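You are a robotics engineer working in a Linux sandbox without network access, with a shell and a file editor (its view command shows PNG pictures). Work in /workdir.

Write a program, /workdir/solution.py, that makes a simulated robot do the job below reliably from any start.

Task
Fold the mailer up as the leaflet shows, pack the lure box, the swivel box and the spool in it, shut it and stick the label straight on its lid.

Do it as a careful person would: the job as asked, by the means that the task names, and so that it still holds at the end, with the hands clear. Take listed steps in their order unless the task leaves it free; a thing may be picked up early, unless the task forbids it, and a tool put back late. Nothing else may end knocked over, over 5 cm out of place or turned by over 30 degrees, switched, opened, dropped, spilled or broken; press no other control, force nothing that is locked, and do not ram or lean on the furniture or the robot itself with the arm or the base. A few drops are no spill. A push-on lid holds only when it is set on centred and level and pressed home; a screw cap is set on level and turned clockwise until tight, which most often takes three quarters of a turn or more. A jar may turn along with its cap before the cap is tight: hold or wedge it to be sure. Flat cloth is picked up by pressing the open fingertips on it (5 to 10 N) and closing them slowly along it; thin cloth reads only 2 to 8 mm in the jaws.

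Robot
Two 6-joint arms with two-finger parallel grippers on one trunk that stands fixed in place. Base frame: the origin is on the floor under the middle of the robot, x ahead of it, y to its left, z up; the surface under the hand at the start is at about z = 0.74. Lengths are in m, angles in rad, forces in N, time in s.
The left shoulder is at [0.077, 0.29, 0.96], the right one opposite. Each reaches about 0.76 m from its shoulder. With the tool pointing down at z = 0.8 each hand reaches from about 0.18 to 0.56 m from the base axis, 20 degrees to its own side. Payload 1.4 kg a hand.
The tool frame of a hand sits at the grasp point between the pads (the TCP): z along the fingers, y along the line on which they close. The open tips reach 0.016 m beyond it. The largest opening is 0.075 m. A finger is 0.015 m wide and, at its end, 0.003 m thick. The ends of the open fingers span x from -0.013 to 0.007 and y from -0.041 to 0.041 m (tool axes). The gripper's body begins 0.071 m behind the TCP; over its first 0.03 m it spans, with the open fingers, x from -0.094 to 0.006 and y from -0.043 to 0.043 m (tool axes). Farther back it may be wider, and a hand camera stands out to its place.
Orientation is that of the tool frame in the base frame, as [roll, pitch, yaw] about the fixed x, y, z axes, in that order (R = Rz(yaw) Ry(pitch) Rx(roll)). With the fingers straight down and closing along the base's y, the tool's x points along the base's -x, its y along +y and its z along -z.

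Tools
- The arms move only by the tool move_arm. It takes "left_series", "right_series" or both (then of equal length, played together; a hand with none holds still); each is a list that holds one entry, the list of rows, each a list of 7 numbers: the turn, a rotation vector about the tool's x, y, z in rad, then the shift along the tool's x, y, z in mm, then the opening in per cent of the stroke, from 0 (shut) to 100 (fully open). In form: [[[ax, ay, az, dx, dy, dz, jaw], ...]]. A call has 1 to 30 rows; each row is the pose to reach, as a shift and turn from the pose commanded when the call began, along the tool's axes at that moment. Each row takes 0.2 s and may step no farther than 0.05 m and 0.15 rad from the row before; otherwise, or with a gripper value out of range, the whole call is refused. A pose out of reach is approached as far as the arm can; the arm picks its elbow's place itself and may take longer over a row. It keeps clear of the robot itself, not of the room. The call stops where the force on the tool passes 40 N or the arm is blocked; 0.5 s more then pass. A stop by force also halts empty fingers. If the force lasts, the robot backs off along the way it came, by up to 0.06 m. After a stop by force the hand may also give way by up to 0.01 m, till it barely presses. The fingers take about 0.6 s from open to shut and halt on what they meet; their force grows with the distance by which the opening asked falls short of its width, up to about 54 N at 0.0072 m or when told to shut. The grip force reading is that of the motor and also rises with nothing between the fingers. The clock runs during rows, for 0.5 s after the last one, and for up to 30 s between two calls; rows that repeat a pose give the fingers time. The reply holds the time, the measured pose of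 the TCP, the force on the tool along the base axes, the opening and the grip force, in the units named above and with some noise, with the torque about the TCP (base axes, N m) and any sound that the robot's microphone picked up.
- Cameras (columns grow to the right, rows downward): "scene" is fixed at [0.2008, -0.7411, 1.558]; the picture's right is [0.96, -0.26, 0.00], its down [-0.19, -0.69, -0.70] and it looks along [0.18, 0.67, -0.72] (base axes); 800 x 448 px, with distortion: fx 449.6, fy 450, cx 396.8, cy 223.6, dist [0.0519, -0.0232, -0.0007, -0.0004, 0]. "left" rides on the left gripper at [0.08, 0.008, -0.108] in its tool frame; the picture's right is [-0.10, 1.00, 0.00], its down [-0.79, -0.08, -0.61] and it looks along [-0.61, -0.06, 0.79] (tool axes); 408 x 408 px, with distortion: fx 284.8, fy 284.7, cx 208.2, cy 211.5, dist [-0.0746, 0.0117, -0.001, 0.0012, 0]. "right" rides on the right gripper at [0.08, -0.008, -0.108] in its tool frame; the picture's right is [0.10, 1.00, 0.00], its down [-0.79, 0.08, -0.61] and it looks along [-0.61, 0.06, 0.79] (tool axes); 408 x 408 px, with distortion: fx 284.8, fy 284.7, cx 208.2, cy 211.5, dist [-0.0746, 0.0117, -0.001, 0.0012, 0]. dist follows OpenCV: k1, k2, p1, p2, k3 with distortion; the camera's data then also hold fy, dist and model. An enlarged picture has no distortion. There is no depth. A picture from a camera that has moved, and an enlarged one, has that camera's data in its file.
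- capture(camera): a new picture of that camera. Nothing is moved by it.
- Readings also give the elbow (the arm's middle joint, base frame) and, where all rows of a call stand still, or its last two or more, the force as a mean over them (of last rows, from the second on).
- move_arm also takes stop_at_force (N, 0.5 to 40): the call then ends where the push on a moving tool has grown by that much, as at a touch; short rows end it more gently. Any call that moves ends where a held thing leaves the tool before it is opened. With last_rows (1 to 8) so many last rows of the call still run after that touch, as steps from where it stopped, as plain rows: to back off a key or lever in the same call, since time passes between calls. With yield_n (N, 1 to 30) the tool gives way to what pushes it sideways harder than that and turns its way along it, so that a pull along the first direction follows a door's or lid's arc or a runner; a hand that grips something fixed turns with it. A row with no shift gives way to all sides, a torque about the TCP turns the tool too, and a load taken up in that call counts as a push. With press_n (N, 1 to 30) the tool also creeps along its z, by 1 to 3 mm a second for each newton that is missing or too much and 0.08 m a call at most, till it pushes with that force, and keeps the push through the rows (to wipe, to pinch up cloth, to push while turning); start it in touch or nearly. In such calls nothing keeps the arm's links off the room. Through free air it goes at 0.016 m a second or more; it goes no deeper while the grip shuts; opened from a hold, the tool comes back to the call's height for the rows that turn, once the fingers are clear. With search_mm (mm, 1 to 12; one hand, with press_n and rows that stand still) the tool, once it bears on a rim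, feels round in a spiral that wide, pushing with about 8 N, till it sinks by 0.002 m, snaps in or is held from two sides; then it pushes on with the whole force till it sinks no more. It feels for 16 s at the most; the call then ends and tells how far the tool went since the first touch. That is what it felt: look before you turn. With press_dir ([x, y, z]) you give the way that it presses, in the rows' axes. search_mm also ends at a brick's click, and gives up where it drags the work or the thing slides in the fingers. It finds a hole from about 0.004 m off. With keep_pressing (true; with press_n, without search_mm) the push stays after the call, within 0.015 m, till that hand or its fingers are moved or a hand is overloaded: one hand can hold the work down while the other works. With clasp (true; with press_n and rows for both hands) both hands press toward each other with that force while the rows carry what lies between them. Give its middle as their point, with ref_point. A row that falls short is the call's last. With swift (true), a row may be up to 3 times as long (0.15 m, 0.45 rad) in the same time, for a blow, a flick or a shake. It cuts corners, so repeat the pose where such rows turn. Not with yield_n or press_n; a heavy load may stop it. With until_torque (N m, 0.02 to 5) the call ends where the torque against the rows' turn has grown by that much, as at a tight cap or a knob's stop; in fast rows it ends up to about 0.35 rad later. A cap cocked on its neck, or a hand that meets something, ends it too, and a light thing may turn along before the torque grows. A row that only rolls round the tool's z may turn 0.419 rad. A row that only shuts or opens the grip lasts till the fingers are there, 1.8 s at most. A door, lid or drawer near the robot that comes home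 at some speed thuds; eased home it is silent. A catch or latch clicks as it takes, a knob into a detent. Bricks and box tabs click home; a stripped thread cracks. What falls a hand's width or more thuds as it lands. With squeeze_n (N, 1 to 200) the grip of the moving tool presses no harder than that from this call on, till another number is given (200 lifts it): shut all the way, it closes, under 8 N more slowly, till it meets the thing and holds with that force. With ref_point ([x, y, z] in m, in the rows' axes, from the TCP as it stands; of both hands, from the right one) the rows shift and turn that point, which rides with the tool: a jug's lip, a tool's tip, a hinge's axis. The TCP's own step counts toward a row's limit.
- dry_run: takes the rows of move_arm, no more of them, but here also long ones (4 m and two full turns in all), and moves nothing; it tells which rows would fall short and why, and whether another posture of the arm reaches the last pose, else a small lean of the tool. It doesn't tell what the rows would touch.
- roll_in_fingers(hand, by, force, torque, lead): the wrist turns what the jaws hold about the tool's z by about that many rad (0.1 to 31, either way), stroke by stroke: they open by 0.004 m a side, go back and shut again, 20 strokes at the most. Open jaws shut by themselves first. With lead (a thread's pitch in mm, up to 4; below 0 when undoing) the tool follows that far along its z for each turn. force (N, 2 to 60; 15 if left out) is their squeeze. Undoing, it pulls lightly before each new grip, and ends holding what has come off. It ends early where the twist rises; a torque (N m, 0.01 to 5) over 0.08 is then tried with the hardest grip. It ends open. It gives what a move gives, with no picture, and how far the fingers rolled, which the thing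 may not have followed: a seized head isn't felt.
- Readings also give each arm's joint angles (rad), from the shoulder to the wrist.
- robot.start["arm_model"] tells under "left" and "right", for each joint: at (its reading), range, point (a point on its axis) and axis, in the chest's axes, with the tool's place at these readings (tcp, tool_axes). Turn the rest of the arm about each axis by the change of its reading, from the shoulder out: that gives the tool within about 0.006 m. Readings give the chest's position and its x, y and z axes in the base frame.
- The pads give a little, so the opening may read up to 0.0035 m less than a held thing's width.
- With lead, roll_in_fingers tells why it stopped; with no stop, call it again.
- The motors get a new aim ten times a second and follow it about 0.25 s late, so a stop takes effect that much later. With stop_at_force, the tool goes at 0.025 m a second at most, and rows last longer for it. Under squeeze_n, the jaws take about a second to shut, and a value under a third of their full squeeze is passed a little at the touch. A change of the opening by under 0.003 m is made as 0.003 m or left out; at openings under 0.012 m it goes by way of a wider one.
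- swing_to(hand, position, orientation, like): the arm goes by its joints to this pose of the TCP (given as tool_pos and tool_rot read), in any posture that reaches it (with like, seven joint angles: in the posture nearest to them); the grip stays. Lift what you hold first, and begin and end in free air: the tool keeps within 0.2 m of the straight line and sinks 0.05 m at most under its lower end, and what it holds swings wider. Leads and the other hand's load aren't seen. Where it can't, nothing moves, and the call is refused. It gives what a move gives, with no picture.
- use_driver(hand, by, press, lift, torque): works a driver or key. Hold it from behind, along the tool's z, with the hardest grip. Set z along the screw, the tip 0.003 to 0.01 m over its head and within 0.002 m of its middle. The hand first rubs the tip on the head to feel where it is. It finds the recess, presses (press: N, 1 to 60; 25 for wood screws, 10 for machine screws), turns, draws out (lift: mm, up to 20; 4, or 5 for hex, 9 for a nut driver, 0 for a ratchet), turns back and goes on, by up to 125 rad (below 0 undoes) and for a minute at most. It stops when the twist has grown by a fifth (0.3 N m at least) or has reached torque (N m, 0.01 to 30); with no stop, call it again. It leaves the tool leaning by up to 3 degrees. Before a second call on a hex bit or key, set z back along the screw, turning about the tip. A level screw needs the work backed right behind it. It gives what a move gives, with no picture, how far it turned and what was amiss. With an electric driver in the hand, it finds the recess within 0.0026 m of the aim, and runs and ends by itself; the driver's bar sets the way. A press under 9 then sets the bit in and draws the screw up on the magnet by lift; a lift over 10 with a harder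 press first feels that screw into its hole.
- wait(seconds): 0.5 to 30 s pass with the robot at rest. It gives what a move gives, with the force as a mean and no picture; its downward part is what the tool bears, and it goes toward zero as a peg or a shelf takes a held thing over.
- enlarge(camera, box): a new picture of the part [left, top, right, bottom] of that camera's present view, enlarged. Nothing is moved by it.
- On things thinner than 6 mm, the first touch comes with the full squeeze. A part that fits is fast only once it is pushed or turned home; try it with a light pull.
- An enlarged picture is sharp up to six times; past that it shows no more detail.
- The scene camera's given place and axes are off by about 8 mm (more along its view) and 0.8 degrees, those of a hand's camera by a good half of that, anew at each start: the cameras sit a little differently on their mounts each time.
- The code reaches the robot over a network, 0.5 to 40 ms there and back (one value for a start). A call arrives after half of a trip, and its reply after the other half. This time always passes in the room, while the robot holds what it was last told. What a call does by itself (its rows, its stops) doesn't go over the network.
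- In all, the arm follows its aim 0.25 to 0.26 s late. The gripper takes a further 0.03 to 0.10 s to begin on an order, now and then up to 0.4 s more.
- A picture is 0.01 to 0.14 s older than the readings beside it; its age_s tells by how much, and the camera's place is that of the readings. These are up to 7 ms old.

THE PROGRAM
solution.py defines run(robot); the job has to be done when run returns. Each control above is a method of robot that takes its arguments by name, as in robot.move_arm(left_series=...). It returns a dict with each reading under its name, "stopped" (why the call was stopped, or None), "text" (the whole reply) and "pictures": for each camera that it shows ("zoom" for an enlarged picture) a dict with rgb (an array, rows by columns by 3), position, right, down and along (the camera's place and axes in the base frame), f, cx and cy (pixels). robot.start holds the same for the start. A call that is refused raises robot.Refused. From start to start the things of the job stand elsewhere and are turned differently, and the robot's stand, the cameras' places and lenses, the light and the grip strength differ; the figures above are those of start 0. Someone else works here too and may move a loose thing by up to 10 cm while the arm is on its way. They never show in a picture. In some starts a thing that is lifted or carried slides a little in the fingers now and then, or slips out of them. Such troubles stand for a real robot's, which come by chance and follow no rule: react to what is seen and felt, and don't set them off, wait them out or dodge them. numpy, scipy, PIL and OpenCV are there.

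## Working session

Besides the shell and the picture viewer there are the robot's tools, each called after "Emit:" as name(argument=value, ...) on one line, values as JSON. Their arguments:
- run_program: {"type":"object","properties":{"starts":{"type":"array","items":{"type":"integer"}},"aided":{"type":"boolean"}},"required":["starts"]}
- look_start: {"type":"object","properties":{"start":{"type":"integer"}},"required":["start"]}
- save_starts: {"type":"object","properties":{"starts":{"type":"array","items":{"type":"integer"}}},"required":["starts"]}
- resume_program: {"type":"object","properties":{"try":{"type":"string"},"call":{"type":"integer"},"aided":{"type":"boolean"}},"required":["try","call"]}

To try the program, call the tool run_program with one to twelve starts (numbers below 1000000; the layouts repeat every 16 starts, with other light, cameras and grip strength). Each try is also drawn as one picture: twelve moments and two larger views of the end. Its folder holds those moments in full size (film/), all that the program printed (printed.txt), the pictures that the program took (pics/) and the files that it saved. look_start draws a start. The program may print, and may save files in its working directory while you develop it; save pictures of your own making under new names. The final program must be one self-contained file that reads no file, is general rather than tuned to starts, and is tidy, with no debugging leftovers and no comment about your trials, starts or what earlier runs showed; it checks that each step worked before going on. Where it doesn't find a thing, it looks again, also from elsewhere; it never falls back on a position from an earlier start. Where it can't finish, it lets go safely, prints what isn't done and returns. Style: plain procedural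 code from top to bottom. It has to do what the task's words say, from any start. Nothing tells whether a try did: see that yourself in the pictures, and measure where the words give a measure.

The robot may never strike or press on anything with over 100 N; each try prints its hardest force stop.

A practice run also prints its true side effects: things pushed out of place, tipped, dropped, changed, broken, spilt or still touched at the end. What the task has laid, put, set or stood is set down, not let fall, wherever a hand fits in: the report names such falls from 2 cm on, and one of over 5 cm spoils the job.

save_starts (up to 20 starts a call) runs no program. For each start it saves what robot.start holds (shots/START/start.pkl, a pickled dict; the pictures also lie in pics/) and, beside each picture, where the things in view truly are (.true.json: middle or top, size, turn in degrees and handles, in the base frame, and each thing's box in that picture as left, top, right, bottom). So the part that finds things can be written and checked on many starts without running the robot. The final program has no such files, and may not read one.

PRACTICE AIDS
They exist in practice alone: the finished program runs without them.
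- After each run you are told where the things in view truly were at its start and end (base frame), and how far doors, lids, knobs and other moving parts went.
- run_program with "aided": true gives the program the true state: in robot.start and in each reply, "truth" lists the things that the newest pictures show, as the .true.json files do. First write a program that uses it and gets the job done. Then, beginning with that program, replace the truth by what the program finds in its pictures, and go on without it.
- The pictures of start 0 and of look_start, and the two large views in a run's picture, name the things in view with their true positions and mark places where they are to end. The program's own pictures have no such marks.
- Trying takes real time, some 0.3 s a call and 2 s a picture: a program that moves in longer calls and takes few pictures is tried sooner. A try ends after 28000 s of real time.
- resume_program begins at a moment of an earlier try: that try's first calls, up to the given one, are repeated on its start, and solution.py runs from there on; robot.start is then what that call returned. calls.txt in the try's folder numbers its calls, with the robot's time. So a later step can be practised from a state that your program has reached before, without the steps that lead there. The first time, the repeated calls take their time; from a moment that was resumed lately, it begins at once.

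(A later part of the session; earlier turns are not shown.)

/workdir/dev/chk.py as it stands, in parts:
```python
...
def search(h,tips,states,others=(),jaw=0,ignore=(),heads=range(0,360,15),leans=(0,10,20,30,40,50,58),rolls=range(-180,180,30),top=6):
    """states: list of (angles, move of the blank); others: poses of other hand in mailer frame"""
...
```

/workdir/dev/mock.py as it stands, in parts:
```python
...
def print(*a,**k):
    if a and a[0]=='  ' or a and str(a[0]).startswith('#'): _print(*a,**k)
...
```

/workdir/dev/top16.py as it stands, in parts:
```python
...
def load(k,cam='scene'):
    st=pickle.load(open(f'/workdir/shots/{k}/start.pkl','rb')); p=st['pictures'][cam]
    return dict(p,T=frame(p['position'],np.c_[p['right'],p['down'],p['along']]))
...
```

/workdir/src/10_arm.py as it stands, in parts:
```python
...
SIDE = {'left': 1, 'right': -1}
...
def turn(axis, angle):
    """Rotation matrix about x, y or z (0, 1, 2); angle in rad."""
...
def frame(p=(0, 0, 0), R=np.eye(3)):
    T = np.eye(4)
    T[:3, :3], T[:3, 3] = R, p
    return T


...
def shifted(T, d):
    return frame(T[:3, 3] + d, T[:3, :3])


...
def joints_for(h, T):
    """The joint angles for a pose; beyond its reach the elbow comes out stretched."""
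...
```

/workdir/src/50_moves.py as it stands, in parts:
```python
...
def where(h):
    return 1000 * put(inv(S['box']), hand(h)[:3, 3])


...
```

View /workdir/v/leaf.png

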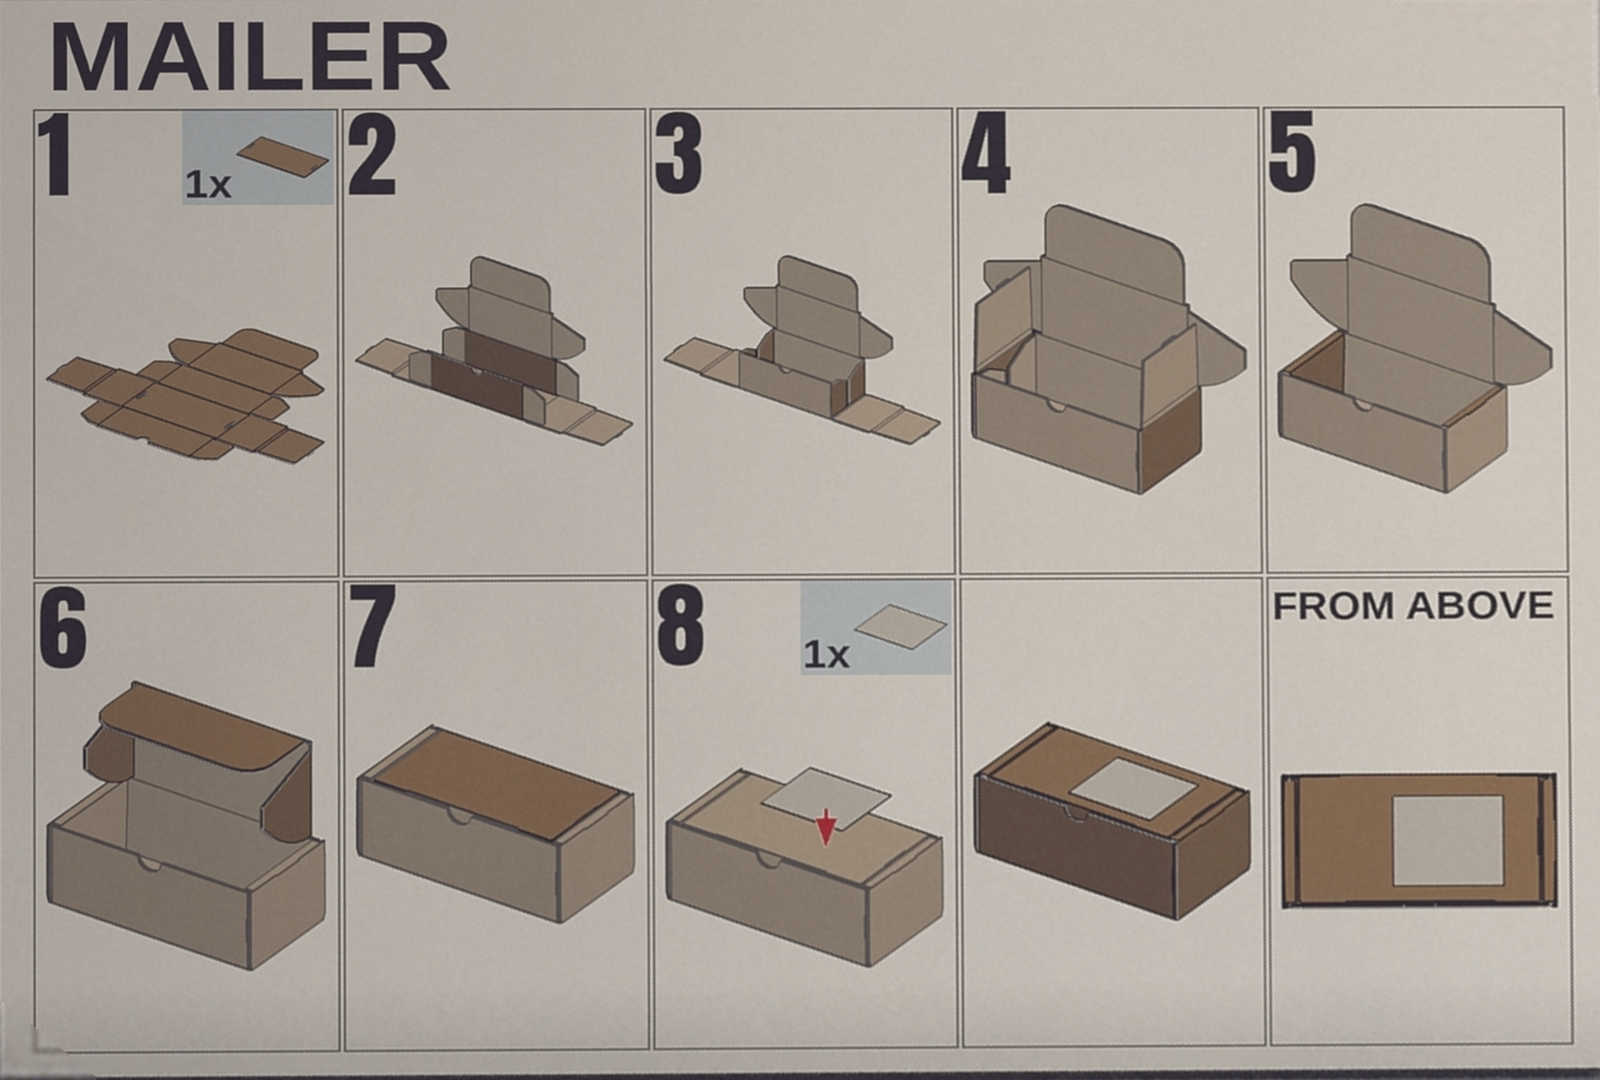

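View /workdir/start0/pics/000_scene.png

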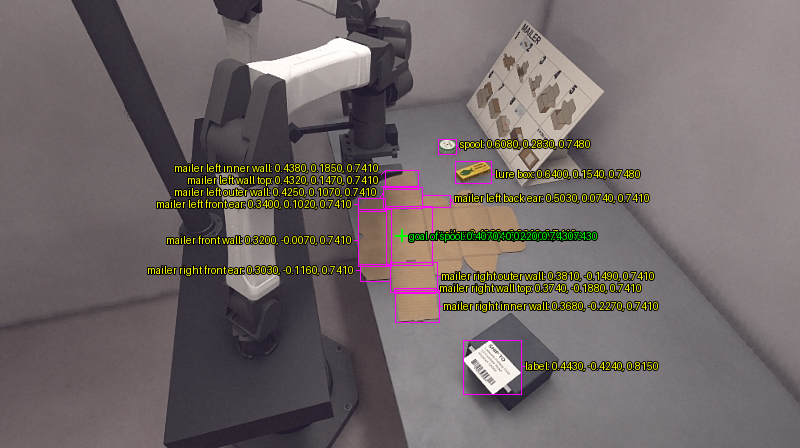

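```bash
cd /workdir; cat src/20_cam.py src/30_blank.py; cat dev/e18.py dev/e21.py
```

```text
# ---------------------------------------------------------------- cameras

def nominal_mount(s):
    along = unit([-0.6086, -0.0602 * s, 0.7912])
    right = unit(np.cross([-0.7875, -0.0775 * s, -0.6114], along))
    return frame([0.08, 0.0078 * s, -0.1238], np.c_[right, np.cross(along, right), along])


MOUNT = {h: nominal_mount(SIDE[h]) for h in HANDS}
TIP_MARKS = np.array([[0.0064, -0.039, -0.0032], [0.0064, 0.039, -0.0032]])     # open fingertips, as pictured


def place_camera(pic):
    """Give the picture its camera's calibrated pose."""
    h = pic['camera']
    if h == 'scene':
        pic['T'] = pic['given'] @ S['scene']
    else:
        pic['hand'] = forward(h, pic['q'] + S['offset'][h])
        pic['T'] = pic['hand'] @ S['mount'][h]
    return pic


def picture(camera, box=None):
    if box is None:
        pic = S['robot'].capture(camera=camera)['pictures'][camera]
    else:
        pic = S['robot'].enlarge(camera=camera, box=[int(b) for b in box])['pictures']['zoom']
    axes = Rot.from_matrix(np.c_[pic['right'], pic['down'], pic['along']]).as_matrix()
    pic = dict(pic, camera=camera, given=frame(pic['position'], axes))
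    if camera != 'scene':
        pic['q'] = joints_for(camera, pic['given'] @ inv(MOUNT[camera])) - PLAY * S['way'][camera]
    return place_camera(pic)


def project(pic, X, T=None):
    T = pic['T'] if T is None else T
    d = (np.asarray(X) - T[:3, 3]) @ T[:3, :3]
    depth = np.maximum(d[..., 2], 1e-3)
    x, y = d[..., 0] / depth, d[..., 1] / depth
    if 'dist' in pic:
        k1, k2, p1, p2 = pic['dist'][:4]
        r2 = np.minimum(x * x + y * y, 1.5)
        f = 1 + k1 * r2 + k2 * r2 * r2
        x, y = x * f + 2 * p1 * x * y + p2 * (r2 + 2 * x * x), y * f + p1 * (r2 + 2 * y * y) + 2 * p2 * x * y
    return np.stack([pic['cx'] + pic['f'] * x, pic['cy'] + pic.get('fy', pic['f']) * y], -1)


def in_view(pic, uv, border=3):
    rows, cols = pic['rgb'].shape[:2]
    return (uv.min(-1) > border) & (uv[..., 0] < cols - 1 - border) & (uv[..., 1] < rows - 1 - border)


def sample(image, uv):
    uv = np.clip(uv, -9, 9999).astype(np.float32)
    if uv.ndim == 2:
        return sample(image, uv[None])[0]
    return cv2.remap(image, uv[..., 0], uv[..., 1], cv2.INTER_LINEAR, borderMode=cv2.BORDER_REPLICATE)


def find_steps(image, uv, normal, reach):
    """Along each normal, where the image drops most: the places and the drops."""
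    s = np.arange(-reach - 1, reach + 1.1, 0.5)
    profile = sample(image, uv[:, None] + s[None, :, None] * normal[:, None])
    drop = profile[:, :-2] - profile[:, 2:]
    i, k = np.arange(len(uv)), drop[:, 1:-1].argmax(1) + 1
    a, b, c = drop[i, k - 1], drop[i, k], drop[i, k + 1]
    d = s[k + 1] + np.clip(0.25 * (a - c) / np.minimum(a - 2 * b + c, -1e-3), -0.5, 0.5)
    return uv + d[:, None] * normal, np.where((b >= a) & (b >= c), b, 0)


def normals(pic, X, along, outward, T=None):
    """Pixels of edge points and the unit normals there, pointing outward."""
    uv = project(pic, X, T)
    t = project(pic, X + 0.001 * along, T) - uv
    n = np.c_[t[:, 1], -t[:, 0]] / (np.linalg.norm(t, axis=1)[:, None] + 1e-9)
    return uv, n * np.where(np.sum(n * (project(pic, X + 0.001 * outward, T) - uv), 1) < 0, -1, 1)[:, None]


def edge_points(polygon, step, trim=0.002):
    """Points along an anticlockwise polygon at z = 0, with the edges' directions and outward normals."""
    P, D = [], []
    for a, b in zip(polygon, np.roll(polygon, -1, 0)):
        length = np.linalg.norm(b - a)
        if length > 2 * trim + 0.001:
            n = max(1, int((length - 2 * trim) / step))
            P += [a + (b - a) * (trim + (k + 0.5) / n * (length - 2 * trim)) / length for k in range(n)]
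            D += [(b - a) / length] * n
    P, D = np.pad(P, ((0, 0), (0, 1))), np.pad(D, ((0, 0), (0, 1)))
    return P, D, np.cross(D, UP)


# ---------------------------------------------------------------- the flat blank, and calibration on it
# The mailer's frame: origin on the table under the middle of its floor, x to its right, y toward its lid.

CARD = 0.003
HALF_OUTLINE = [
    (0, -109.6), (5.5, -111), (9.6, -115), (11.1, -120.5), (90.3, -120.5), (90.3, -118.7), (108.6, -117.3),
    (133.2, -102.5), (133.2, -55), (129.3, -51), (100, -49), (166.9, -49), (166.9, -44.7), (244.2, -41.7),
    (244.2, -10.5), (247, -8), (247, 8), (244.2, 10.5), (244.2, 41.7), (166.9, 44.7), (166.9, 49), (100, 49),
    (129.3, 51), (133.2, 55), (133.2, 102.5), (108.6, 117.3), (90.3, 118.7), (92.1, 124.6), (102.9, 127.8),
    (113.9, 133.3), (123.4, 139.9), (138.2, 153.7), (146, 163), (146, 183.5), (82.6, 206.3), (82.6, 213.3),
    (77.4, 213.3), (77.4, 258.5), (76.2, 265.3), (72, 272.7), (64, 278.4), (55.7, 280)]
OUTLINE = np.array(HALF_OUTLINE + [(-x, y) for x, y in HALF_OUTLINE[:0:-1]]) / 1000


def blank_edges():
    P, D, N = edge_points(OUTLINE, 0.006)
    slit = (np.abs(P[:, 0]) < 0.137) & (np.abs(np.abs(P[:, 1]) - 0.05) < 0.004) | (
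        np.abs(P[:, 0]) < 0.1) & (np.abs(P[:, 1] - 0.122) < 0.006)
    return P[~slit] + [0, 0, CARD], D[~slit], N[~slit]


BLANK_EDGES = blank_edges()


def tan_of(pic):
    """An image that is high on card and low on the grey table."""
    rgb = pic['rgb'].astype(np.float32)
    return cv2.GaussianBlur(rgb[..., 0] - rgb[..., 2], (0, 0), 0.7)


def fit_blank(pic, M, reaches=(24, 16, 10, 5, 3)):
    """Fit the outline of the blank, guessed at M, in one picture, with the camera free to move.
    Returns the blank's pose as that camera's given pose sees it, and the matched edge points."""
    P, D, N = BLANK_EDGES
    tan, grey = tan_of(pic), pic['rgb'].astype(np.float32).mean(2)
    C = inv(M) @ pic['T']
    for reach in reaches:
        uv, n = normals(pic, P, D, N, C)
        e, drop = find_steps(tan, uv, n, reach)
        ok = in_view(pic, e) & (drop > 5) & (sample(grey, e + 5 * n) > 0.4 * sample(grey, e - 4 * n))
        if ok.sum() < 50:
            return None
        fit = least_squares(lambda v: np.r_[np.sum((project(pic, P[ok], C @ small(v)) - e[ok]) * n[ok], 1), 20 * v],
                            np.zeros(6), loss='cauchy', f_scale=max(0.4, reach / 8), x_scale=[0.01] * 3 + [0.003] * 3,
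                            max_nfev=12)
        C = C @ small(fit.x)
    good = np.flatnonzero(ok)[np.abs(fit.fun[:-6]) < 0.8]
    if len(good) < max(60, 0.7 * ok.sum()):
        return None
    return dict(pic=pic, C=C, P=P[good], e=e[good], n=n[good])


def view_pose(h, target, heading, lean, roll, distance):
    """The hand's pose at which the target shows just above the fingertips."""
    T = pointing([0, 0, 0], heading, lean, roll)
    C = T @ MOUNT[h]
    return shifted(T, target - put(C, distance * unit([0, -0.1, 1])))


def clear_way(h, path, floor):
    hull = np.vstack([put(T, HULL) for T in path])
    return hull[:, 2].min() > floor and hull[:, 0].max() < 0.62 and min(room(h, T) for T in path) > 0.1


def calibration_views(h, M, count):
    """Views of the blank in arm postures that differ as much as they can."""
    target = put(M, [0, 0.04, 0])
    views = [view_pose(h, target, -SIDE[h] * heading, lean, roll, distance)
             for heading in (-20, 20, 60, 100, 140) for lean in (0, 20, 40) for roll in (-120, -80, -40, 0, 40, 80, 120)
             for distance in (0.29, 0.36)]
    views = [T for T in views if clear_way(h, [T], 0.835) and (T @ MOUNT[h])[2, 2] < -0.6
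             and put(T, HULL)[:, 0].min() > 0.2 and SIDE[h] * T[1, 3] > -0.17]
    Q = np.array([joints_for(h, T) for T in views]) * [2, 1.5, 1.5, 1.5, 1.5, 0.6]
    chosen = [int(np.argmin(np.linalg.norm(Q - Q.mean(0), axis=1)))]
    while len(chosen) < min(count, len(views)):
        chosen.append(int(np.argmax(np.linalg.norm(Q[:, None] - Q[chosen], axis=2).min(1))))
    return [views[i] for i in chosen[:1] + sorted(chosen[1:], key=lambda i: Q[i, 5])]


def find_fingertips(pics):
    """The two open fingertips: what stays dark in all of a hand camera's pictures."""
    still = np.percentile([p['rgb'][..., 0] for p in pics], 80, axis=0).astype(np.float32)
    tips = []
    for left in (90, 248):
        patch = cv2.resize(still[140:220, left:left + 80], None, fx=5, fy=5, interpolation=cv2.INTER_CUBIC)
        dark = (patch < np.percentile(patch, [3, 60]).mean()).astype(np.uint8)
        _, labels, stats, _ = cv2.connectedComponentsWithStats(dark)
        v, u = np.nonzero(labels == 1 + stats[1:, 4].argmax())
        end = v < v.min() + 20
        tips.append([(u[end].mean() - 2) / 5 + left, (v[end].mean() - 2) / 5 + 140])
    return np.array(tips)


def solve_calibration():
    """Joint offsets, camera mounts and the blank's places that best explain all the outline fits."""
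    fits, places = S['fits'], S['places']
    aims = {h: joints_for(h, S['aim'][h]) - S['offset'][h] for h in HANDS}
    spread = np.r_[np.tile([0.04] * 6 + [0.008] * 3 + [0.005] * 3, 2), [0.014] * 3 + [0.008, 0.008, 0.015]]

    def unpack(v):
        for k, h in enumerate(HANDS):
            S['offset'][h], S['mount'][h] = v[12 * k:12 * k + 6], MOUNT[h] @ small(v[12 * k + 6:12 * k + 12])
        S['scene'] = small(v[24:30])
        return [flat(*p) for p in v[30:].reshape(-1, 3)]

    def errors(v):
        blanks, out = unpack(v), [v[:30] / spread]
        for f in fits:
            C = inv(blanks[f['place']]) @ place_camera(f['pic'])['T']
            out.append(0.35 * np.sum((project(f['pic'], f['P'][::3], C) - f['e'][::3]) * f['n'][::3], 1))
        for h, (pic, tips) in S['tips'].items():
            out.append(2 * (project(pic, TIP_MARKS, S['mount'][h]) - tips).ravel())
        return np.concatenate(out)

    fit = least_squares(errors, np.r_[S.get('solved', np.zeros(30)), np.ravel(places)], loss='soft_l1',
                        x_scale=0.01, max_nfev=12)
    S['solved'], S['places'] = fit.x[:30], fit.x[30:].reshape(-1, 3).tolist()
    S['box'] = unpack(fit.x)[-1]
    for h in HANDS:
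        S['aim'][h] = forward(h, aims[h] + S['offset'][h])
    return np.median(np.abs(fit.fun)) / 0.35


def calibrate(M):
    S.update(fits=[], tips={}, places=[[M[0, 3], M[1, 3], yaw_of(M)]])
    for h in HANDS:
        pics = []
        for T in calibration_views(h, M, 8):
            path = arc(h, S['aim'][h], T)
            if clear_way(h, path, 0.825) and play({h: path + [T]}):
                pics.append(picture(h))
                fit = fit_blank(pics[-1], M)
                if fit:
                    S['fits'].append(dict(fit, place=0))
        S['tips'][h] = (pics[0], find_fingertips(pics))
        play({h: arc(h, S['aim'][h], parked(h))})
    fit = fit_blank(picture('scene'), M, (12, 8, 4, 2))
    if fit:
        S['fits'].append(dict(fit, place=0))
    return solve_calibration()

def tip_at(h,p,z):
    return pointing([p[0],p[1],TABLE+z],np.degrees(np.arctan2(p[1]-0.3*SIDE[h],p[0]-0.06)),22)
def slide(goal,d):
    M=S['box']; a,b=np.array([M[0,3],M[1,3],yaw_of(M)]),np.array(goal)
    C=lambda h,g:-SIDE[h]*np.array([0.1385+g,d*(0.055+g),0])
    play({h:arc(h,S['aim'][h],tip_at(h,put(M,C(h,0.009)),0.04)) for h in HANDS},{h:0 for h in HANDS})
    both({h:[tip_at(h,put(M,C(h,0.009)),0.008)] for h in HANDS},rest=0); both({h:[tip_at(h,put(M,C(h,0.009)),-0.003)] for h in HANDS},step=0.004); print([where(h) for h in HANDS])
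    z={h:hand(h)[2,3]-TABLE for h in HANDS}
    n=int(max(np.linalg.norm(b[:2]-a[:2]),0.15*abs(b[2]-a[2]))/0.008)+1
    Ms=[flat(*(a+(b-a)*k/n)) for k in range(n+1)]
    both({h:[tip_at(h,put(M,C(h,0.009)),z[h]),tip_at(h,put(M,C(h,-0.006)),z[h])] for h in HANDS},step=0.005); print([where(h) for h in HANDS])
    play({h:[tip_at(h,put(m,C(h,-0.006)),z[h]) for m in Ms+Ms[-1:]] for h in HANDS}); S['box']=Ms[-1]; print([where(h) for h in HANDS])
    both({h:[tip_at(h,put(Ms[-1],C(h,0.008)),z[h]+0.001),tip_at(h,put(Ms[-1],C(h,0.008)),0.05)] for h in HANDS},step=0.01)
def run(robot):
    def body():
        resume(robot,'/workdir/runs/010_start0/state_cal.pkl')
        slide([0.44,0.0,-np.pi/2],-1); rebox(); say('slid'); mark('std')
        H=at([0,0,2],180,35,-90)
        play({'right':arc('right',S['aim']['right'],shifted(H,[0,0,0.03])),'left':arc('left',S['aim']['left'],at([-250,-25,40],0,10,90,(0,37.5,0)))},{'left':100})
        move('right',H); move('right',H,push=[0,0,-12],rest=2); print('hold',where('right')); mark('held')
        for mode,lean,N,d in (('in',10,1.5,2),('in',10,3,2),('in',10,5,2),('in',10,3,5),('in',2,3,2),('in',-5,3,2),('in',20,3,2),('in',30,3,2),('out',10,3,2),('out',18,3,2),('out',30,3,2)):
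            R=S['box'][:3,:3]
            off=(0,37.5,0) if mode=='in' else (0,-2.5,0); jaw=100 if mode=='in' else 0
            L=lambda x,z:at([x,-25,z],0,lean,90,off)
            move('left',L(-251,20),L(-251,8),jaw=jaw,rest=1); move('left',L(-251,-3),step=0.003,rest=1); w0=where('left',off); z=w0[2]
            move('left',L(-251,z),L(-244,z),step=0.003); move('left',L(-244,z),push=R@[N,0,0],rest=2); w1=where('left',off); f1=force('left')
            th=np.arange(0,18.1,d)/151; V=0.8*np.minimum(1,th/0.1)
            play({'left':[L(-93-151*np.cos(t),z+151*np.sin(t)) for t in list(th)+[th[-1]]]},push={'left':[R@[N*np.cos(t)+v*np.sin(t),0,-N*np.sin(t)+v*np.cos(t)] for t,v in zip(th,V)]})
            picture('left'); e=pt(('inner',-1),[-244,0,0],true_angles())[2]
            print(mode,lean,N,d,w0,w1,f1,'->',where('left',off),force('left'),'EDGE %.1f'%e)
            move('left',L(-256,20),push=[0,0,0],rest=1); picture('left'); S['box']=shifted(true_box(),[-0.003,-0.0035,0])
        say('end')
    guarded(body,500)
import re
def run(robot):
    def body():
        resume(robot,'/workdir/runs/026_start0/state_std.pkl'); rng=np.random.default_rng(1); rec=[]
        play({'left':arc('left',S['aim']['left'],aside('left'))},{'left':0})
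        for k,(hd,lean,roll,jaw) in enumerate(((178,38,0,0),(180,48,-90,0),(110,40,90,0),(120,0,0,100),(150,25,-45,0))):
            travel('right',at([20,0,90],hd,lean,roll),jaw=jaw); Tr=read_pose('right'); S['jaw']['left']=100*(k%2); grip('left',100*(k%2)); n=0
            for i in range(600):
                if n>=55: break
                u=unit(np.array([0,0.5,0])+rng.normal(size=3)*[1,0.6,0.5])
                if u[1]<-0.1: continue
                T=pointing([0,0,0],rng.uniform(-130,30),rng.uniform(0,65),rng.uniform(-180,180)); c=put(Tr,[-0.02,0,-0.11]+rng.normal(size=3)*0.03)
                T=shifted(T,c-put(T,[-0.02,0,-0.11]+rng.normal(size=3)*0.03))
                p=[shifted(T,u*d) for d in np.linspace(0.27,0.09,29)]
                if min(room('left',P) for P in p[::4])<0.1 or min(put(P,HULL)[:,0].min() for P in p)<0.2: continue
                n+=1; t=dry({'left':p}); rec.append((Tr,jaw,S['jaw']['left'],p,t))
        pickle.dump(rec,open('probe2.pkl','wb')); print(len(rec)); print(rec[0][-1][:600])
    guarded(body,500)
```

```bash
cd /workdir; cat > dev/fit2.py <<'E'
exec(open('/workdir/dev/chk.py').read())
import re,collections
rec=pickle.load(open('runs/030_start0/probe2.pkl','rb'))
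D=[];c=collections.Counter()
for Tr,jr,jl,p,t in rec:
    m=re.search(r'\(row (\d+): ([^;]*); short by ([\d.]+)',t)
    c[m.group(2) if m else t[:60]]+=1
    if m and 'other arm' in m.group(2): D.append((Tr,jr,jl,p,int(m.group(1))-1,float(m.group(3))))
    elif not m: D.append((Tr,jr,jl,p,None,0))
print(c); print(collections.Counter(d[4] for d in D)); print([d[5] for d in D[:40]])
pickle.dump(D,open('dev/p2.pkl','wb'))
for r in rec[:3]: print(r[-1][:400])
E
python3 dev/fit2.py
```

```text
Counter({'the arm would meet the other arm': 178, 'every row is in reach': 97})
Counter({None: 97, 0: 17, 17: 12, 27: 11, 25: 11, 26: 11, 22: 11, 13: 10, 20: 8, 12: 8, 19: 8, 24: 8, 18: 6, 21: 6, 28: 6, 9: 6, 14: 5, 11: 5, 23: 5, 15: 4, 16: 4, 10: 3, 8: 3, 7: 3, 4: 2, 5: 2, 6: 1, 2: 1, 3: 1})
[0.009, 0.009, 0.006, 0, 0, 0.006, 0.003, 0, 0, 0.006, 0.004, 0.008, 0, 0.006, 0, 0, 0.008, 0.008, 0.009, 0.009, 0, 0.007, 0.009, 0, 0, 0.051, 0.005, 0.005, 0.006, 0.006, 0.008, 0.003, 0, 0.008, 0, 0, 0.06, 0.008, 0.006, 0]
left hand would fall short: row 28, 29 (row 28: the arm would meet the other arm; short by 0.009 m and 0.0 rad; no clear posture reaches the last pose from here; it does with the tool turned by [-0.244, 0.035, -0.087] rad about the base axes)
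left hand would fall short: row 5, 6, 7, 8, 9, 10, 11, 12, 13, 14, 15, 16, 17, 18, 19, 20, 21, 22, 23, 24, 25, 26, 27, 28, 29 (row 5: the arm would meet the other arm; short by 0.009 m and 0.0 rad; no clear posture reaches the last pose from here; it does with the tool turned by [0.14, -0.209, 0.052] rad about the base axes)
left hand would fall short: row 26, 27, 28, 29 (row 26: the arm would meet the other arm; short by 0.006 m and 0.0 rad; no clear posture reaches the last pose from here; it does with the tool turned by [-0.14, -0.209, 0.052] rad about the base axes)
```

```bash
cd /workdir; cat > dev/fit3.py <<'E'
exec(open('/workdir/dev/chk.py').read())
D=pickle.load(open('dev/p2.pkl','rb'))
def chain(h,T):
    q=joints_for(h,T); s=SIDE[h]; R=turn(2,-s*q[0]); p=np.array([0.06,0.3*s,0.96])+R@[0.02,0,0]; out=[]
    for a,l in ((q[1],[0,0,0.264]),(q[2]-np.pi/2,[0.245,0,0.06]),(q[3],[0.074,0,0])):
        R=R@turn(1,a); p=p+R@l; out.append(p)
    return np.array(out)
A=[];B=[];kind=[]
for Tr,jr,jl,p,k,sh in D:
    if k is None: A.append(Tr);B.append(p[-1]);kind.append(1)
    elif k==0: A.append(Tr);B.append(p[0]);kind.append(-1)
    else:
        T=shifted(p[k],(p[k-1][:3,3]-p[k][:3,3])*(min(sh,0.012)/0.00643 if sh>0 else 0.3)); A.append(Tr);B.append(T);kind.append(0)
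A,B,kind=np.array(A),np.array(B),np.array(kind)
CA=np.array([chain('right',T) for T in A]); CB=np.array([chain('left',T) for T in B])
def pts(T,C,v):
    K=(len(v)-3)//3; w=v[3:].reshape(K,3); c=np.c_[w[:,0],np.zeros(K),w[:,1]]
    P=np.einsum('nij,kj->nki',T[:,:3,:3],c)+T[:,None,:3,3]
    fore=[C[:,0]+(C[:,1]-C[:,0])*t for t in (0.4,0.55,0.7,0.85,1)]; wr=[(C[:,1]+C[:,2])/2,C[:,2]]
    return np.concatenate([P,np.stack(fore+wr,1)],1),np.r_[w[:,2],[v[0]]*5,v[1],v[2]]
def dist(v):
    a,r=pts(A,CA,v); b,_=pts(B,CB,v)
    d=np.linalg.norm(a[:,:,None]-b[:,None],axis=3)-r[:,None]-r[None]
    return d.reshape(len(d),-1).min(1)
def err(v):
    d=dist(v); return 1000*np.where(kind==0,d,np.where(kind==1,np.minimum(d,0),np.maximum(d,0)))
rng=np.random.default_rng(0)
for init in ([[-.044,-.13,.06],[-.044,-.09,.06],[.085,-.125,.04]],[[-.044,-.13,.06],[-.044,-.09,.06],[.085,-.125,.04],[0,-.03,.03]],[[-.044,-.13,.06],[-.044,-.09,.06],[.085,-.125,.04],[0,-.03,.03],[0.02,-.12,.04],[-.02,-.06,.04]]):
    best=None
    for i in range(25):
        v=np.r_[0.055,0.06,0.07,np.ravel(init)]; v=v+rng.normal(size=len(v))*0.012
        f=least_squares(err,v,loss='soft_l1',f_scale=3,x_scale=0.01,max_nfev=40)
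        if best is None or f.cost<best.cost: best=f
    e=best.fun; print(best.cost,np.percentile(e[kind==0],[0,5,25,50,75,95,100]),e[kind==1].min(),e[kind==-1].max()); print((best.x*1000).reshape(-1,3))
E
time python3 dev/fit3.py
```

```text
5096.090947370055 [-31.5 -17.5  -6.    0.5   7.6  33.3  68.3] -31.091326194574275 62.90681622746948
[[ 71.3  20.1  65.4]
 [-86.5 -90.2   7.8]
 [ 13.8 -32.   22.8]
 [170.8 -63.8  -4.1]]
4867.082602889021 [-44.9 -21.5  -6.    0.3   6.5  30.3  81.2] -31.052071666861593 66.98091141194747
[[  66.8   -9.9   63.6]
 [ -79.8 -169.7   39.5]
 [ -73.6  -68.3    9.1]
 [  79.8  -82.9   22.1]
 [   0.7   10.3   11.1]]
4736.440231910108 [-32.8 -18.5  -6.5   0.5   7.9  27.5  84.9] -30.4439928020008 56.670658645040895
[[  65.    74.    28.7]
 [ -10.3 -160.2  -40.9]
 [ 127.1  -38.6    3.1]
 [ 151.9 -222.8  -34.2]
 [   7.3  -28.1   21. ]
 [  55.5 -131.    13.6]
 [ -91.9  -92.9   10.9]]
real	0m58.898s
user	0m49.748s
sys	0m9.298s
```

```bash
cd /workdir; cat > dev/fit4.py <<'E'
src=open('/workdir/dev/fit3.py').read(); exec(src[:src.index('def pts')])
import matplotlib; matplotlib.use('Agg'); import matplotlib.pyplot as plt
def segs(T,C):
    tp=lambda c:T[:,:3,:3]@np.array(c)+T[:,:3,3]
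    return {'fore':(C[:,0],C[:,1]),'wr':(C[:,1],C[:,2]),'body':(C[:,2],tp([-.044,0,-.1])),'fing':(tp([-.044,0,-.1]),tp([0,0,-.016])),'cam':(tp([.08,0,-.124]),tp([.08,0,-.125])),'ax':(C[:,2],tp([0,0,-.016]))}
a,b=segs(A,CA),segs(B,CB); t=np.linspace(0,1,25)[None,:,None]
def sd(p,q):
    P=p[0][:,None]+(p[1]-p[0])[:,None]*t;Q=q[0][:,None]+(q[1]-q[0])[:,None]*t
    return np.linalg.norm(P[:,:,None]-Q[:,None],axis=3).reshape(len(P),-1).min(1)*1000
N=list(a)
for i,m in enumerate(N):
    for n in N[i:]:
        d=np.minimum(sd(a[m],b[n]),sd(a[n],b[m])); print(m,n,'bound',np.sort(d[kind==0])[[0,1,2,4,8,16,32,64]].round(),'free',np.sort(d[kind==1])[[0,1,2,4,8]].round())
E
python3 dev/fit4.py
```

```text
Traceback (most recent call last):
  File "/workdir/dev/fit4.py", line 2, in <module>
    import matplotlib; matplotlib.use('Agg'); import matplotlib.pyplot as plt
    ^^^^^^^^^^^^^^^^^
ModuleNotFoundError: No module named 'matplotlib'
```

```bash
cd /workdir; sed -i '/matplotlib/d' dev/fit4.py; python3 dev/fit4.py
```

```text
fore fore bound [128. 132. 132. 134. 142. 148. 159. 173.] free [132. 136. 142. 161. 169.]
fore wr bound [109. 116. 117. 123. 127. 132. 138. 151.] free [132. 132. 132. 140. 150.]
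fore body bound [ 98. 101. 104. 109. 112. 119. 127. 142.] free [111. 114. 132. 136. 139.]
fore fing bound [ 54.  60.  64.  77.  93. 111. 126. 151.] free [ 91. 108. 121. 133. 140.]
fore cam bound [ 58.  62.  68.  81. 107. 132. 159. 199.] free [ 82. 104. 106. 115. 138.]
fore ax bound [ 54.  60.  64.  77.  95. 116. 127. 141.] free [ 92. 118. 122. 133. 140.]
wr wr bound [108. 116. 117. 119. 120. 127. 131. 138.] free [121. 123. 123. 133. 140.]
wr body bound [ 86.  87.  90.  93.  96. 101. 109. 116.] free [ 91.  97.  98. 104. 108.]
wr fing bound [ 57.  58.  61.  72.  80.  87.  97. 110.] free [53. 65. 73. 82. 95.]
wr cam bound [ 39.  44.  51.  58.  74. 102. 131. 166.] free [ 64.  65.  76.  83. 102.]
wr ax bound [ 57.  58.  61.  72.  80.  87. 100. 115.] free [53. 65. 73. 82. 96.]
body body bound [ 34.  42.  46.  50.  66.  75.  88. 106.] free [58. 59. 60. 61. 65.]
body fing bound [24. 26. 29. 30. 36. 53. 68. 87.] free [23. 26. 31. 37. 45.]
body cam bound [ 13.  16.  27.  47.  61.  74. 109. 138.] free [21. 29. 33. 38. 64.]
body ax bound [24. 29. 31. 33. 38. 54. 69. 87.] free [26. 29. 31. 39. 45.]
fing fing bound [ 2.  4.  4. 16. 25. 41. 59. 88.] free [ 5.  9. 14. 16. 26.]
fing cam bound [ 14.  34.  39.  43.  49.  63.  92. 127.] free [10. 26. 30. 34. 60.]
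fing ax bound [ 3.  3.  5. 13. 25. 41. 59. 83.] free [ 2.  5.  5. 13. 16.]
cam cam bound [ 49.  57.  61.  66.  94. 124. 154. 219.] free [25. 33. 38. 72. 84.]
cam ax bound [  6.  23.  34.  39.  47.  59.  89. 123.] free [16. 34. 36. 42. 55.]
ax ax bound [ 5.  7.  9. 11. 28. 48. 60. 89.] free [ 4.  5.  8. 13. 21.]
```

```bash
cd /workdir; cat > dev/fit5.py <<'E'
src=open('/workdir/dev/fit3.py').read(); exec(src[:src.index('def pts')])
def links(h,T):
    q=joints_for(h,T); s=SIDE[h]; R=turn(2,-s*q[0]); p=np.array([0.06,0.3*s,0.96])+R@[0.02,0,0]; out=[]
    for a,l in ((q[1],[0,0,0.264]),(q[2]-np.pi/2,[0.245,0,0.06]),(q[3],[0.074,0,0])):
        R=R@turn(1,a); out.append(frame(p,R)); p=p+R@l
    out.append(frame(p,R@turn(2,s*(q[4]-np.pi/2))))
    return np.array(out[1:])
LA=np.array([links('right',T) for T in A]); LB=np.array([links('left',T) for T in B])
def sph(L,w,own,mir):
    c=w[:,:3]*[1,mir,1]
    return np.einsum('nkij,kj->nki',L[:,own,:3,:3],c)+L[:,own,:3,3]
def dist(v,own):
    w=v.reshape(-1,4); a,b=sph(LA,w,own,MIR),sph(LB,w,own,1); r=w[:,3]
    return (np.linalg.norm(a[:,:,None]-b[:,None],axis=3)-r[:,None]-r[None]).reshape(len(a),-1).min(1)
def err(v,own):
    d=dist(v,own); return np.r_[1000*np.where(kind==0,d,np.where(kind==1,np.minimum(d,0),np.maximum(d,0))),40*(v-v0)]
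rng=np.random.default_rng(0)
own=[0,0,0,1,1,2,2]
v0=np.ravel([[.12,0,.06,.05],[.18,0,.06,.05],[.245,0,.06,.06],[0.03,0,0,.05],[.074,0,0,.05],[0,0,0,.05],[.05,0,0,.05]])
for MIR in (1,-1):
    best=None
    for i in range(14):
        f=least_squares(err,v0+rng.normal(size=len(v0))*0.015,args=(own,),loss='soft_l1',f_scale=3,x_scale=0.01,max_nfev=40)
        if best is None or f.cost<best.cost: best=f
    e=best.fun[:len(kind)]; print(MIR,best.cost,np.percentile(e[kind==0],[0,5,25,50,75,95,100]),e[kind==1].min(),e[kind==-1].max()); print((best.x*1000).reshape(-1,4))
E
time python3 dev/fit5.py
```

```text
Traceback (most recent call last):
  File "/workdir/dev/fit5.py", line 23, in <module>
    f=least_squares(err,v0+rng.normal(size=len(v0))*0.015,args=(own,),loss='soft_l1',f_scale=3,x_scale=0.01,max_nfev=40)
  File "/workdir/dev/fit5.py", line 16, in err
    d=dist(v,own); return np.r_[1000*np.where(kind==0,d,np.where(kind==1,np.minimum(d,0),np.maximum(d,0))),40*(v-v0)]
  File "/workdir/dev/fit5.py", line 13, in dist
    w=v.reshape(-1,4); a,b=sph(LA,w,own,MIR),sph(LB,w,own,1); r=w[:,3]
                           ~~~^^^^^^^^^^^^^^
  File "/workdir/dev/fit5.py", line 11, in sph
    return np.einsum('nkij,kj->nki',L[:,own,:3,:3],c)+L[:,own,:3,3]
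           ~~~~~~~~~~~~~~~~~~~~~~~~~~~~~~~~~~~~~~~~~~^~~~~~~~~~~~~~
ValueError: operands could not be broadcast together with shapes (275,7,3) (7,275,3) 

real	0m0.406s
user	0m0.511s
sys	0m0.056s
```

```bash
cd /workdir; sed -i "s/return np.einsum('nkij,kj->nki',L\[:,own,:3,:3\],c)+L\[:,own,:3,3\]/Q=L[:,own]; return np.einsum('nkij,kj->nki',Q[...,:3,:3],c)+Q[...,:3,3]/" dev/fit5.py; time python3 dev/fit5.py
```

```text
1 4226.783244110322 [-47.4 -17.2  -3.9  -0.4   7.4  33.   87.6] -32.14298696091989 44.734370078707045
[[ -0.7  19.9  86.4 118.3]
 [257.   30.7  36.9  25.3]
 [221.5   0.7 131.6  55.3]
 [  4.6  -9.9  15.6  46.3]
 [ 73.6 -13.8  73.4  31.6]
 [ 65.1  45.   59.1   1.9]
 [ 82.5 -15.1 -59.5  49.3]]
-1 3569.2608993945114 [-40.2 -14.2  -3.    0.8   4.3  23.   70.7] -18.20297722177358 41.43747352530434
[[130.6   7.7  57.8  44.8]
 [125.8  14.3  98.9  72. ]
 [237.2 -95.8  43.1  12. ]
 [ -2.3 -53.6 100.3  13.3]
 [ 61.8 -77.6  21.9   6. ]
 [ -1.2 -19.3  66.7  22.4]
 [ 49.5  30.1 -40.9  77.2]]
real	0m20.472s
user	0m17.821s
sys	0m2.808s
```

```bash
cd /workdir; cat > dev/fit6.py <<'E'
src=open('/workdir/dev/fit4.py').read(); exec(src[:src.index('N=list(a)')])
N=['fore','wr','body','fing','cam']; P=[(m,n) for i,m in enumerate(N) for n in N[i:]]
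M=np.array([np.minimum(sd(a[m],b[n]),sd(a[n],b[m])) for m,n in P]).T
thr=M[kind==1].min(0); print(' '.join(f'{m[:2]}{n[:2]:3}' for m,n in P)); print(thr.round())
ex=(M-thr).min(1); print(np.percentile(ex[kind==0],[0,10,25,50,75,90,100]))
for i in [i for i in np.argsort(-ex) if kind[i]==0][:14]: print(M[i].round(),D[i][4:],D[i][1:3],np.degrees(joints_for('left',B[i])).round(), (CB[i,2]-CA[i,2]).round(2)*100)
E
python3 dev/fit6.py
```

```text
fofo  fowr  fobo  fofi  foca  wrwr  wrbo  wrfi  wrca  bobo  bofi  boca  fifi  fica  caca 
[132. 132. 111.  91.  82. 121.  91.  53.  64.  58.  23.  21.   5.  10.  25.]
[-36.7 -12.6  -1.4   7.6  17.2  37.   82. ]
[240. 217. 202. 201. 205. 213. 173. 156. 193. 168. 120. 193. 119. 190. 284.] (16, 0.005) (100, 100) [  32.   42.  129.  -26.   85. -103.] [-12.  10. -15.]
[216. 205. 188. 182. 162. 206. 186. 155. 162. 191. 151. 176. 157. 217. 293.] (7, 0.006) (100, 100) [ 41.  45. 123.  -2.  88. -68.] [-15.   6. -17.]
[186. 185. 195. 205. 310. 186. 168. 168. 279. 157. 157. 252. 158. 252. 372.] (9, 0.005) (100, 100) [ 13.  52.  61.  35.  52. -72.] [10. 16.  1.]
[188. 184. 184. 188. 306. 184. 165. 165. 282. 164. 164. 277. 175. 278. 391.] (5, 0.006) (100, 100) [ 13.  40.  73.  29.  67. -80.] [ 7. 17.  5.]
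[202. 202. 194. 185. 158. 199. 157. 125. 120. 148.  71. 120.  71. 140. 245.] (20, 0.008) (0, 100) [ 45.  43.  99.  29. 106. -28.] [-12.  15.  -3.]
[237. 204. 156. 156. 273. 204. 143. 127. 245. 144. 118. 245. 122. 242. 371.] (12, 0.006) (0, 0) [ 32.  43. 111.   7. 105. -43.] [ -4.  18. -12.]
[257. 255. 252. 242. 148. 236. 214. 183. 108. 184. 121. 104. 102. 116. 197.] (17, 0.006) (0, 0) [25. 38. 68. 57. 82. 35.] [17. 11. 11.]
[175. 175. 188. 196. 306. 175. 151. 151. 277. 136. 136. 255. 136. 255. 376.] (6, 0.003) (100, 100) [  15.   54.   54.   63.   61. -104.] [ 8. 16.  1.]
[207. 175. 158. 155. 138. 175. 154. 123. 130. 159. 113. 133. 117. 183. 270.] (8, 0.006) (0, 0) [ 43.  44. 112.  15. 108. -46.] [-10.  11. -14.]
[283. 256. 248. 228. 124. 244. 214. 171. 110. 202. 127. 111. 126. 145. 198.] (20, 0.007) (0, 0) [23. 21. 85. 56. 91. 72.] [12. 15. 15.]
[210. 198. 179. 177. 185. 173. 133. 116. 130. 109.  82.  64.  82.  63. 179.] (28, 0.006) (0, 0) [28. 35. 93. -7. 63. 33.] [ 5. 16.  3.]
[240. 205. 151. 150. 260. 205. 148. 125. 241. 154. 120. 241. 128. 229. 361.] (4, 0.009) (0, 0) [ 36.  47. 113.   6. 101. -65.] [ -6.  17. -14.]
[192. 171. 166. 171. 155. 171. 154. 139. 131. 154. 112. 131. 112. 160. 250.] (12, 0.003) (0, 0) [ 43.  37. 113.  20. 101. -84.] [-10.  12. -10.]
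[262. 234. 171. 131. 253. 253. 174.  96. 225. 177.  96. 225. 130. 153. 213.] (21, 0.004) (0, 0) [ 34.  68. 101. -45. 114.  70.] [ -1.  14. -22.]
```

```bash
cd /workdir; cat > dev/fit7.py <<'E'
src=open('/workdir/dev/fit5.py').read(); exec(src[:src.index('def dist(v,own)')])
LA=np.concatenate([LA,A[:,None]],1); LB=np.concatenate([LB,B[:,None]],1)
own=np.array([0,0,0,0,1,1,1,2,2,3,3,3,3,3,3])
v0=np.ravel([[.05,0,.06,.05],[.12,0,.06,.05],[.18,0,.06,.05],[.245,0,.06,.055],[0.03,0,0,.05],[.074,0,0,.05],[.074,0,0.05,.05],[0,0,0,.05],[.05,0,0,.05],
 [-.044,.04,-.1,.04],[-.044,-.04,-.1,.04],[.08,0,-.125,.04],[-.085,0,-.1,.04],[0,0,-.1,.04],[-.02,0,-.04,.03]])
tt=(own[:,None]==3)&(own[None]==3)
def dist(v,tau):
    w=v[:-1].reshape(-1,4); a,b=sph(LA,w,own,1),sph(LB,w,own,1); r=w[:,3]
    d=(np.linalg.norm(a[:,:,None]-b[:,None],axis=3)-r[:,None]-r[None]+tt*v[-1]).reshape(len(a),-1); m=d.min(1)
    return m-tau*np.log(np.exp(-(d-m[:,None])/tau).sum(1))
def err(v,tau):
    d=dist(v,tau); return np.r_[1000*np.where(kind==0,d,np.where(kind==1,np.minimum(d,0),np.maximum(d,0))),60*(v[:-1]-v0)]
rng=np.random.default_rng(int(sys.argv[1])); best=None
for i in range(4):
    v=np.r_[v0+rng.normal(size=len(v0))*0.008,0.08*(i%2)]
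    for tau in (0.012,0.005,0.001): f=least_squares(err,v,args=(tau,),loss='soft_l1',f_scale=5,x_scale=0.01,max_nfev=25); v=f.x
    print(f.cost,v[-1])
    if best is None or f.cost<best.cost: best=f
e=best.fun[:len(kind)]; print(best.cost,np.percentile(e[kind==0],[0,5,25,50,75,95,100]),e[kind==1].min(),e[kind==-1].max()); print(np.c_[own,(best.x[:-1]*1000).reshape(-1,4)],best.x[-1])
E
export OMP_NUM_THREADS=1; time (python3 dev/fit7.py 0 > /tmp/a & python3 dev/fit7.py 1 >/tmp/b; wait); cat /tmp/a /tmp/b
```

```text
1087.5703415053656 0.04454690396200822
2282.890147798268 0.015961713774643366
1823.3838519309888 0.0229480704497189
1946.7921742057672 0.004636636817425704
1087.5703415053656 [-23.9  -7.2  -1.7   0.2   2.3   6.4  12. ] -3.1589817119397683 5.081536289847099
[[   0.   -50.1   16.1   22.   170. ]
 [   0.   133.2  -31.2   81.8   50. ]
 [   0.   190.4   41.4   82.9   15.9]
 [   0.   258.8    2.4   58.9   42.9]
 [   1.    -4.2   -8.6   -6.3   42.4]
 [   1.    40.1    1.8   14.1   40.9]
 [   1.    78.9   -1.2   81.2   27.9]
 [   2.    -8.4  -21.7   47.3   12.9]
 [   2.    31.7   73.7    2.8    0.4]
 [   3.   -41.    55.4  -95.4   10.8]
 [   3.   -72.7  -19.3  -87.5   31.6]
 [   3.    81.8   24.9 -141.5   26.2]
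 [   3.   -82.6   35.4 -107.2   17.3]
 [   3.   -19.2    3.3  -75.7   31.9]
 [   3.   -13.   -25.6  -14.3   30.2]] 0.04454690396200822
1641.0387354033294 0.020453051945664796
1130.658306782409 0.03464870816189065
2450.4062107614573 0.2328324186570941
963.7086484148533 0.04193580981540673
963.7086484148533 [-16.8  -5.1  -1.6  -0.2   1.8   5.6  20.5] -2.940698141768854 8.847365328665695
[[   0.   -38.1   11.2   23.7  163.2]
 [   0.   145.5  -34.3   82.8   44.5]
 [   0.   186.5   29.8   85.6   21.7]
 [   0.   246.1  -18.2   54.4   35.5]
 [   1.    36.1   14.9    2.6   29. ]
 [   1.   109.6  -17.3   -6.    13.2]
 [   1.    36.4   -5.3   37.4   35.3]
 [   2.     3.9   -1.9   78.2   29.3]
 [   2.    38.6   64.6   15.5   -4.7]
 [   3.   -83.3   35.  -106.8   17.4]
 [   3.   -80.5  -17.5  -93.3   23.5]
 [   3.    94.3   20.  -143.2   20.7]
 [   3.   -47.2  -14.7  -64.4   33.9]
 [   3.   -23.2   14.2  -87.7   29.8]
 [   3.    11.8  -27.2   -1.9   23.6]] 0.04193580981540673
real	0m35.767s
user	0m55.230s
sys	0m13.800s
```

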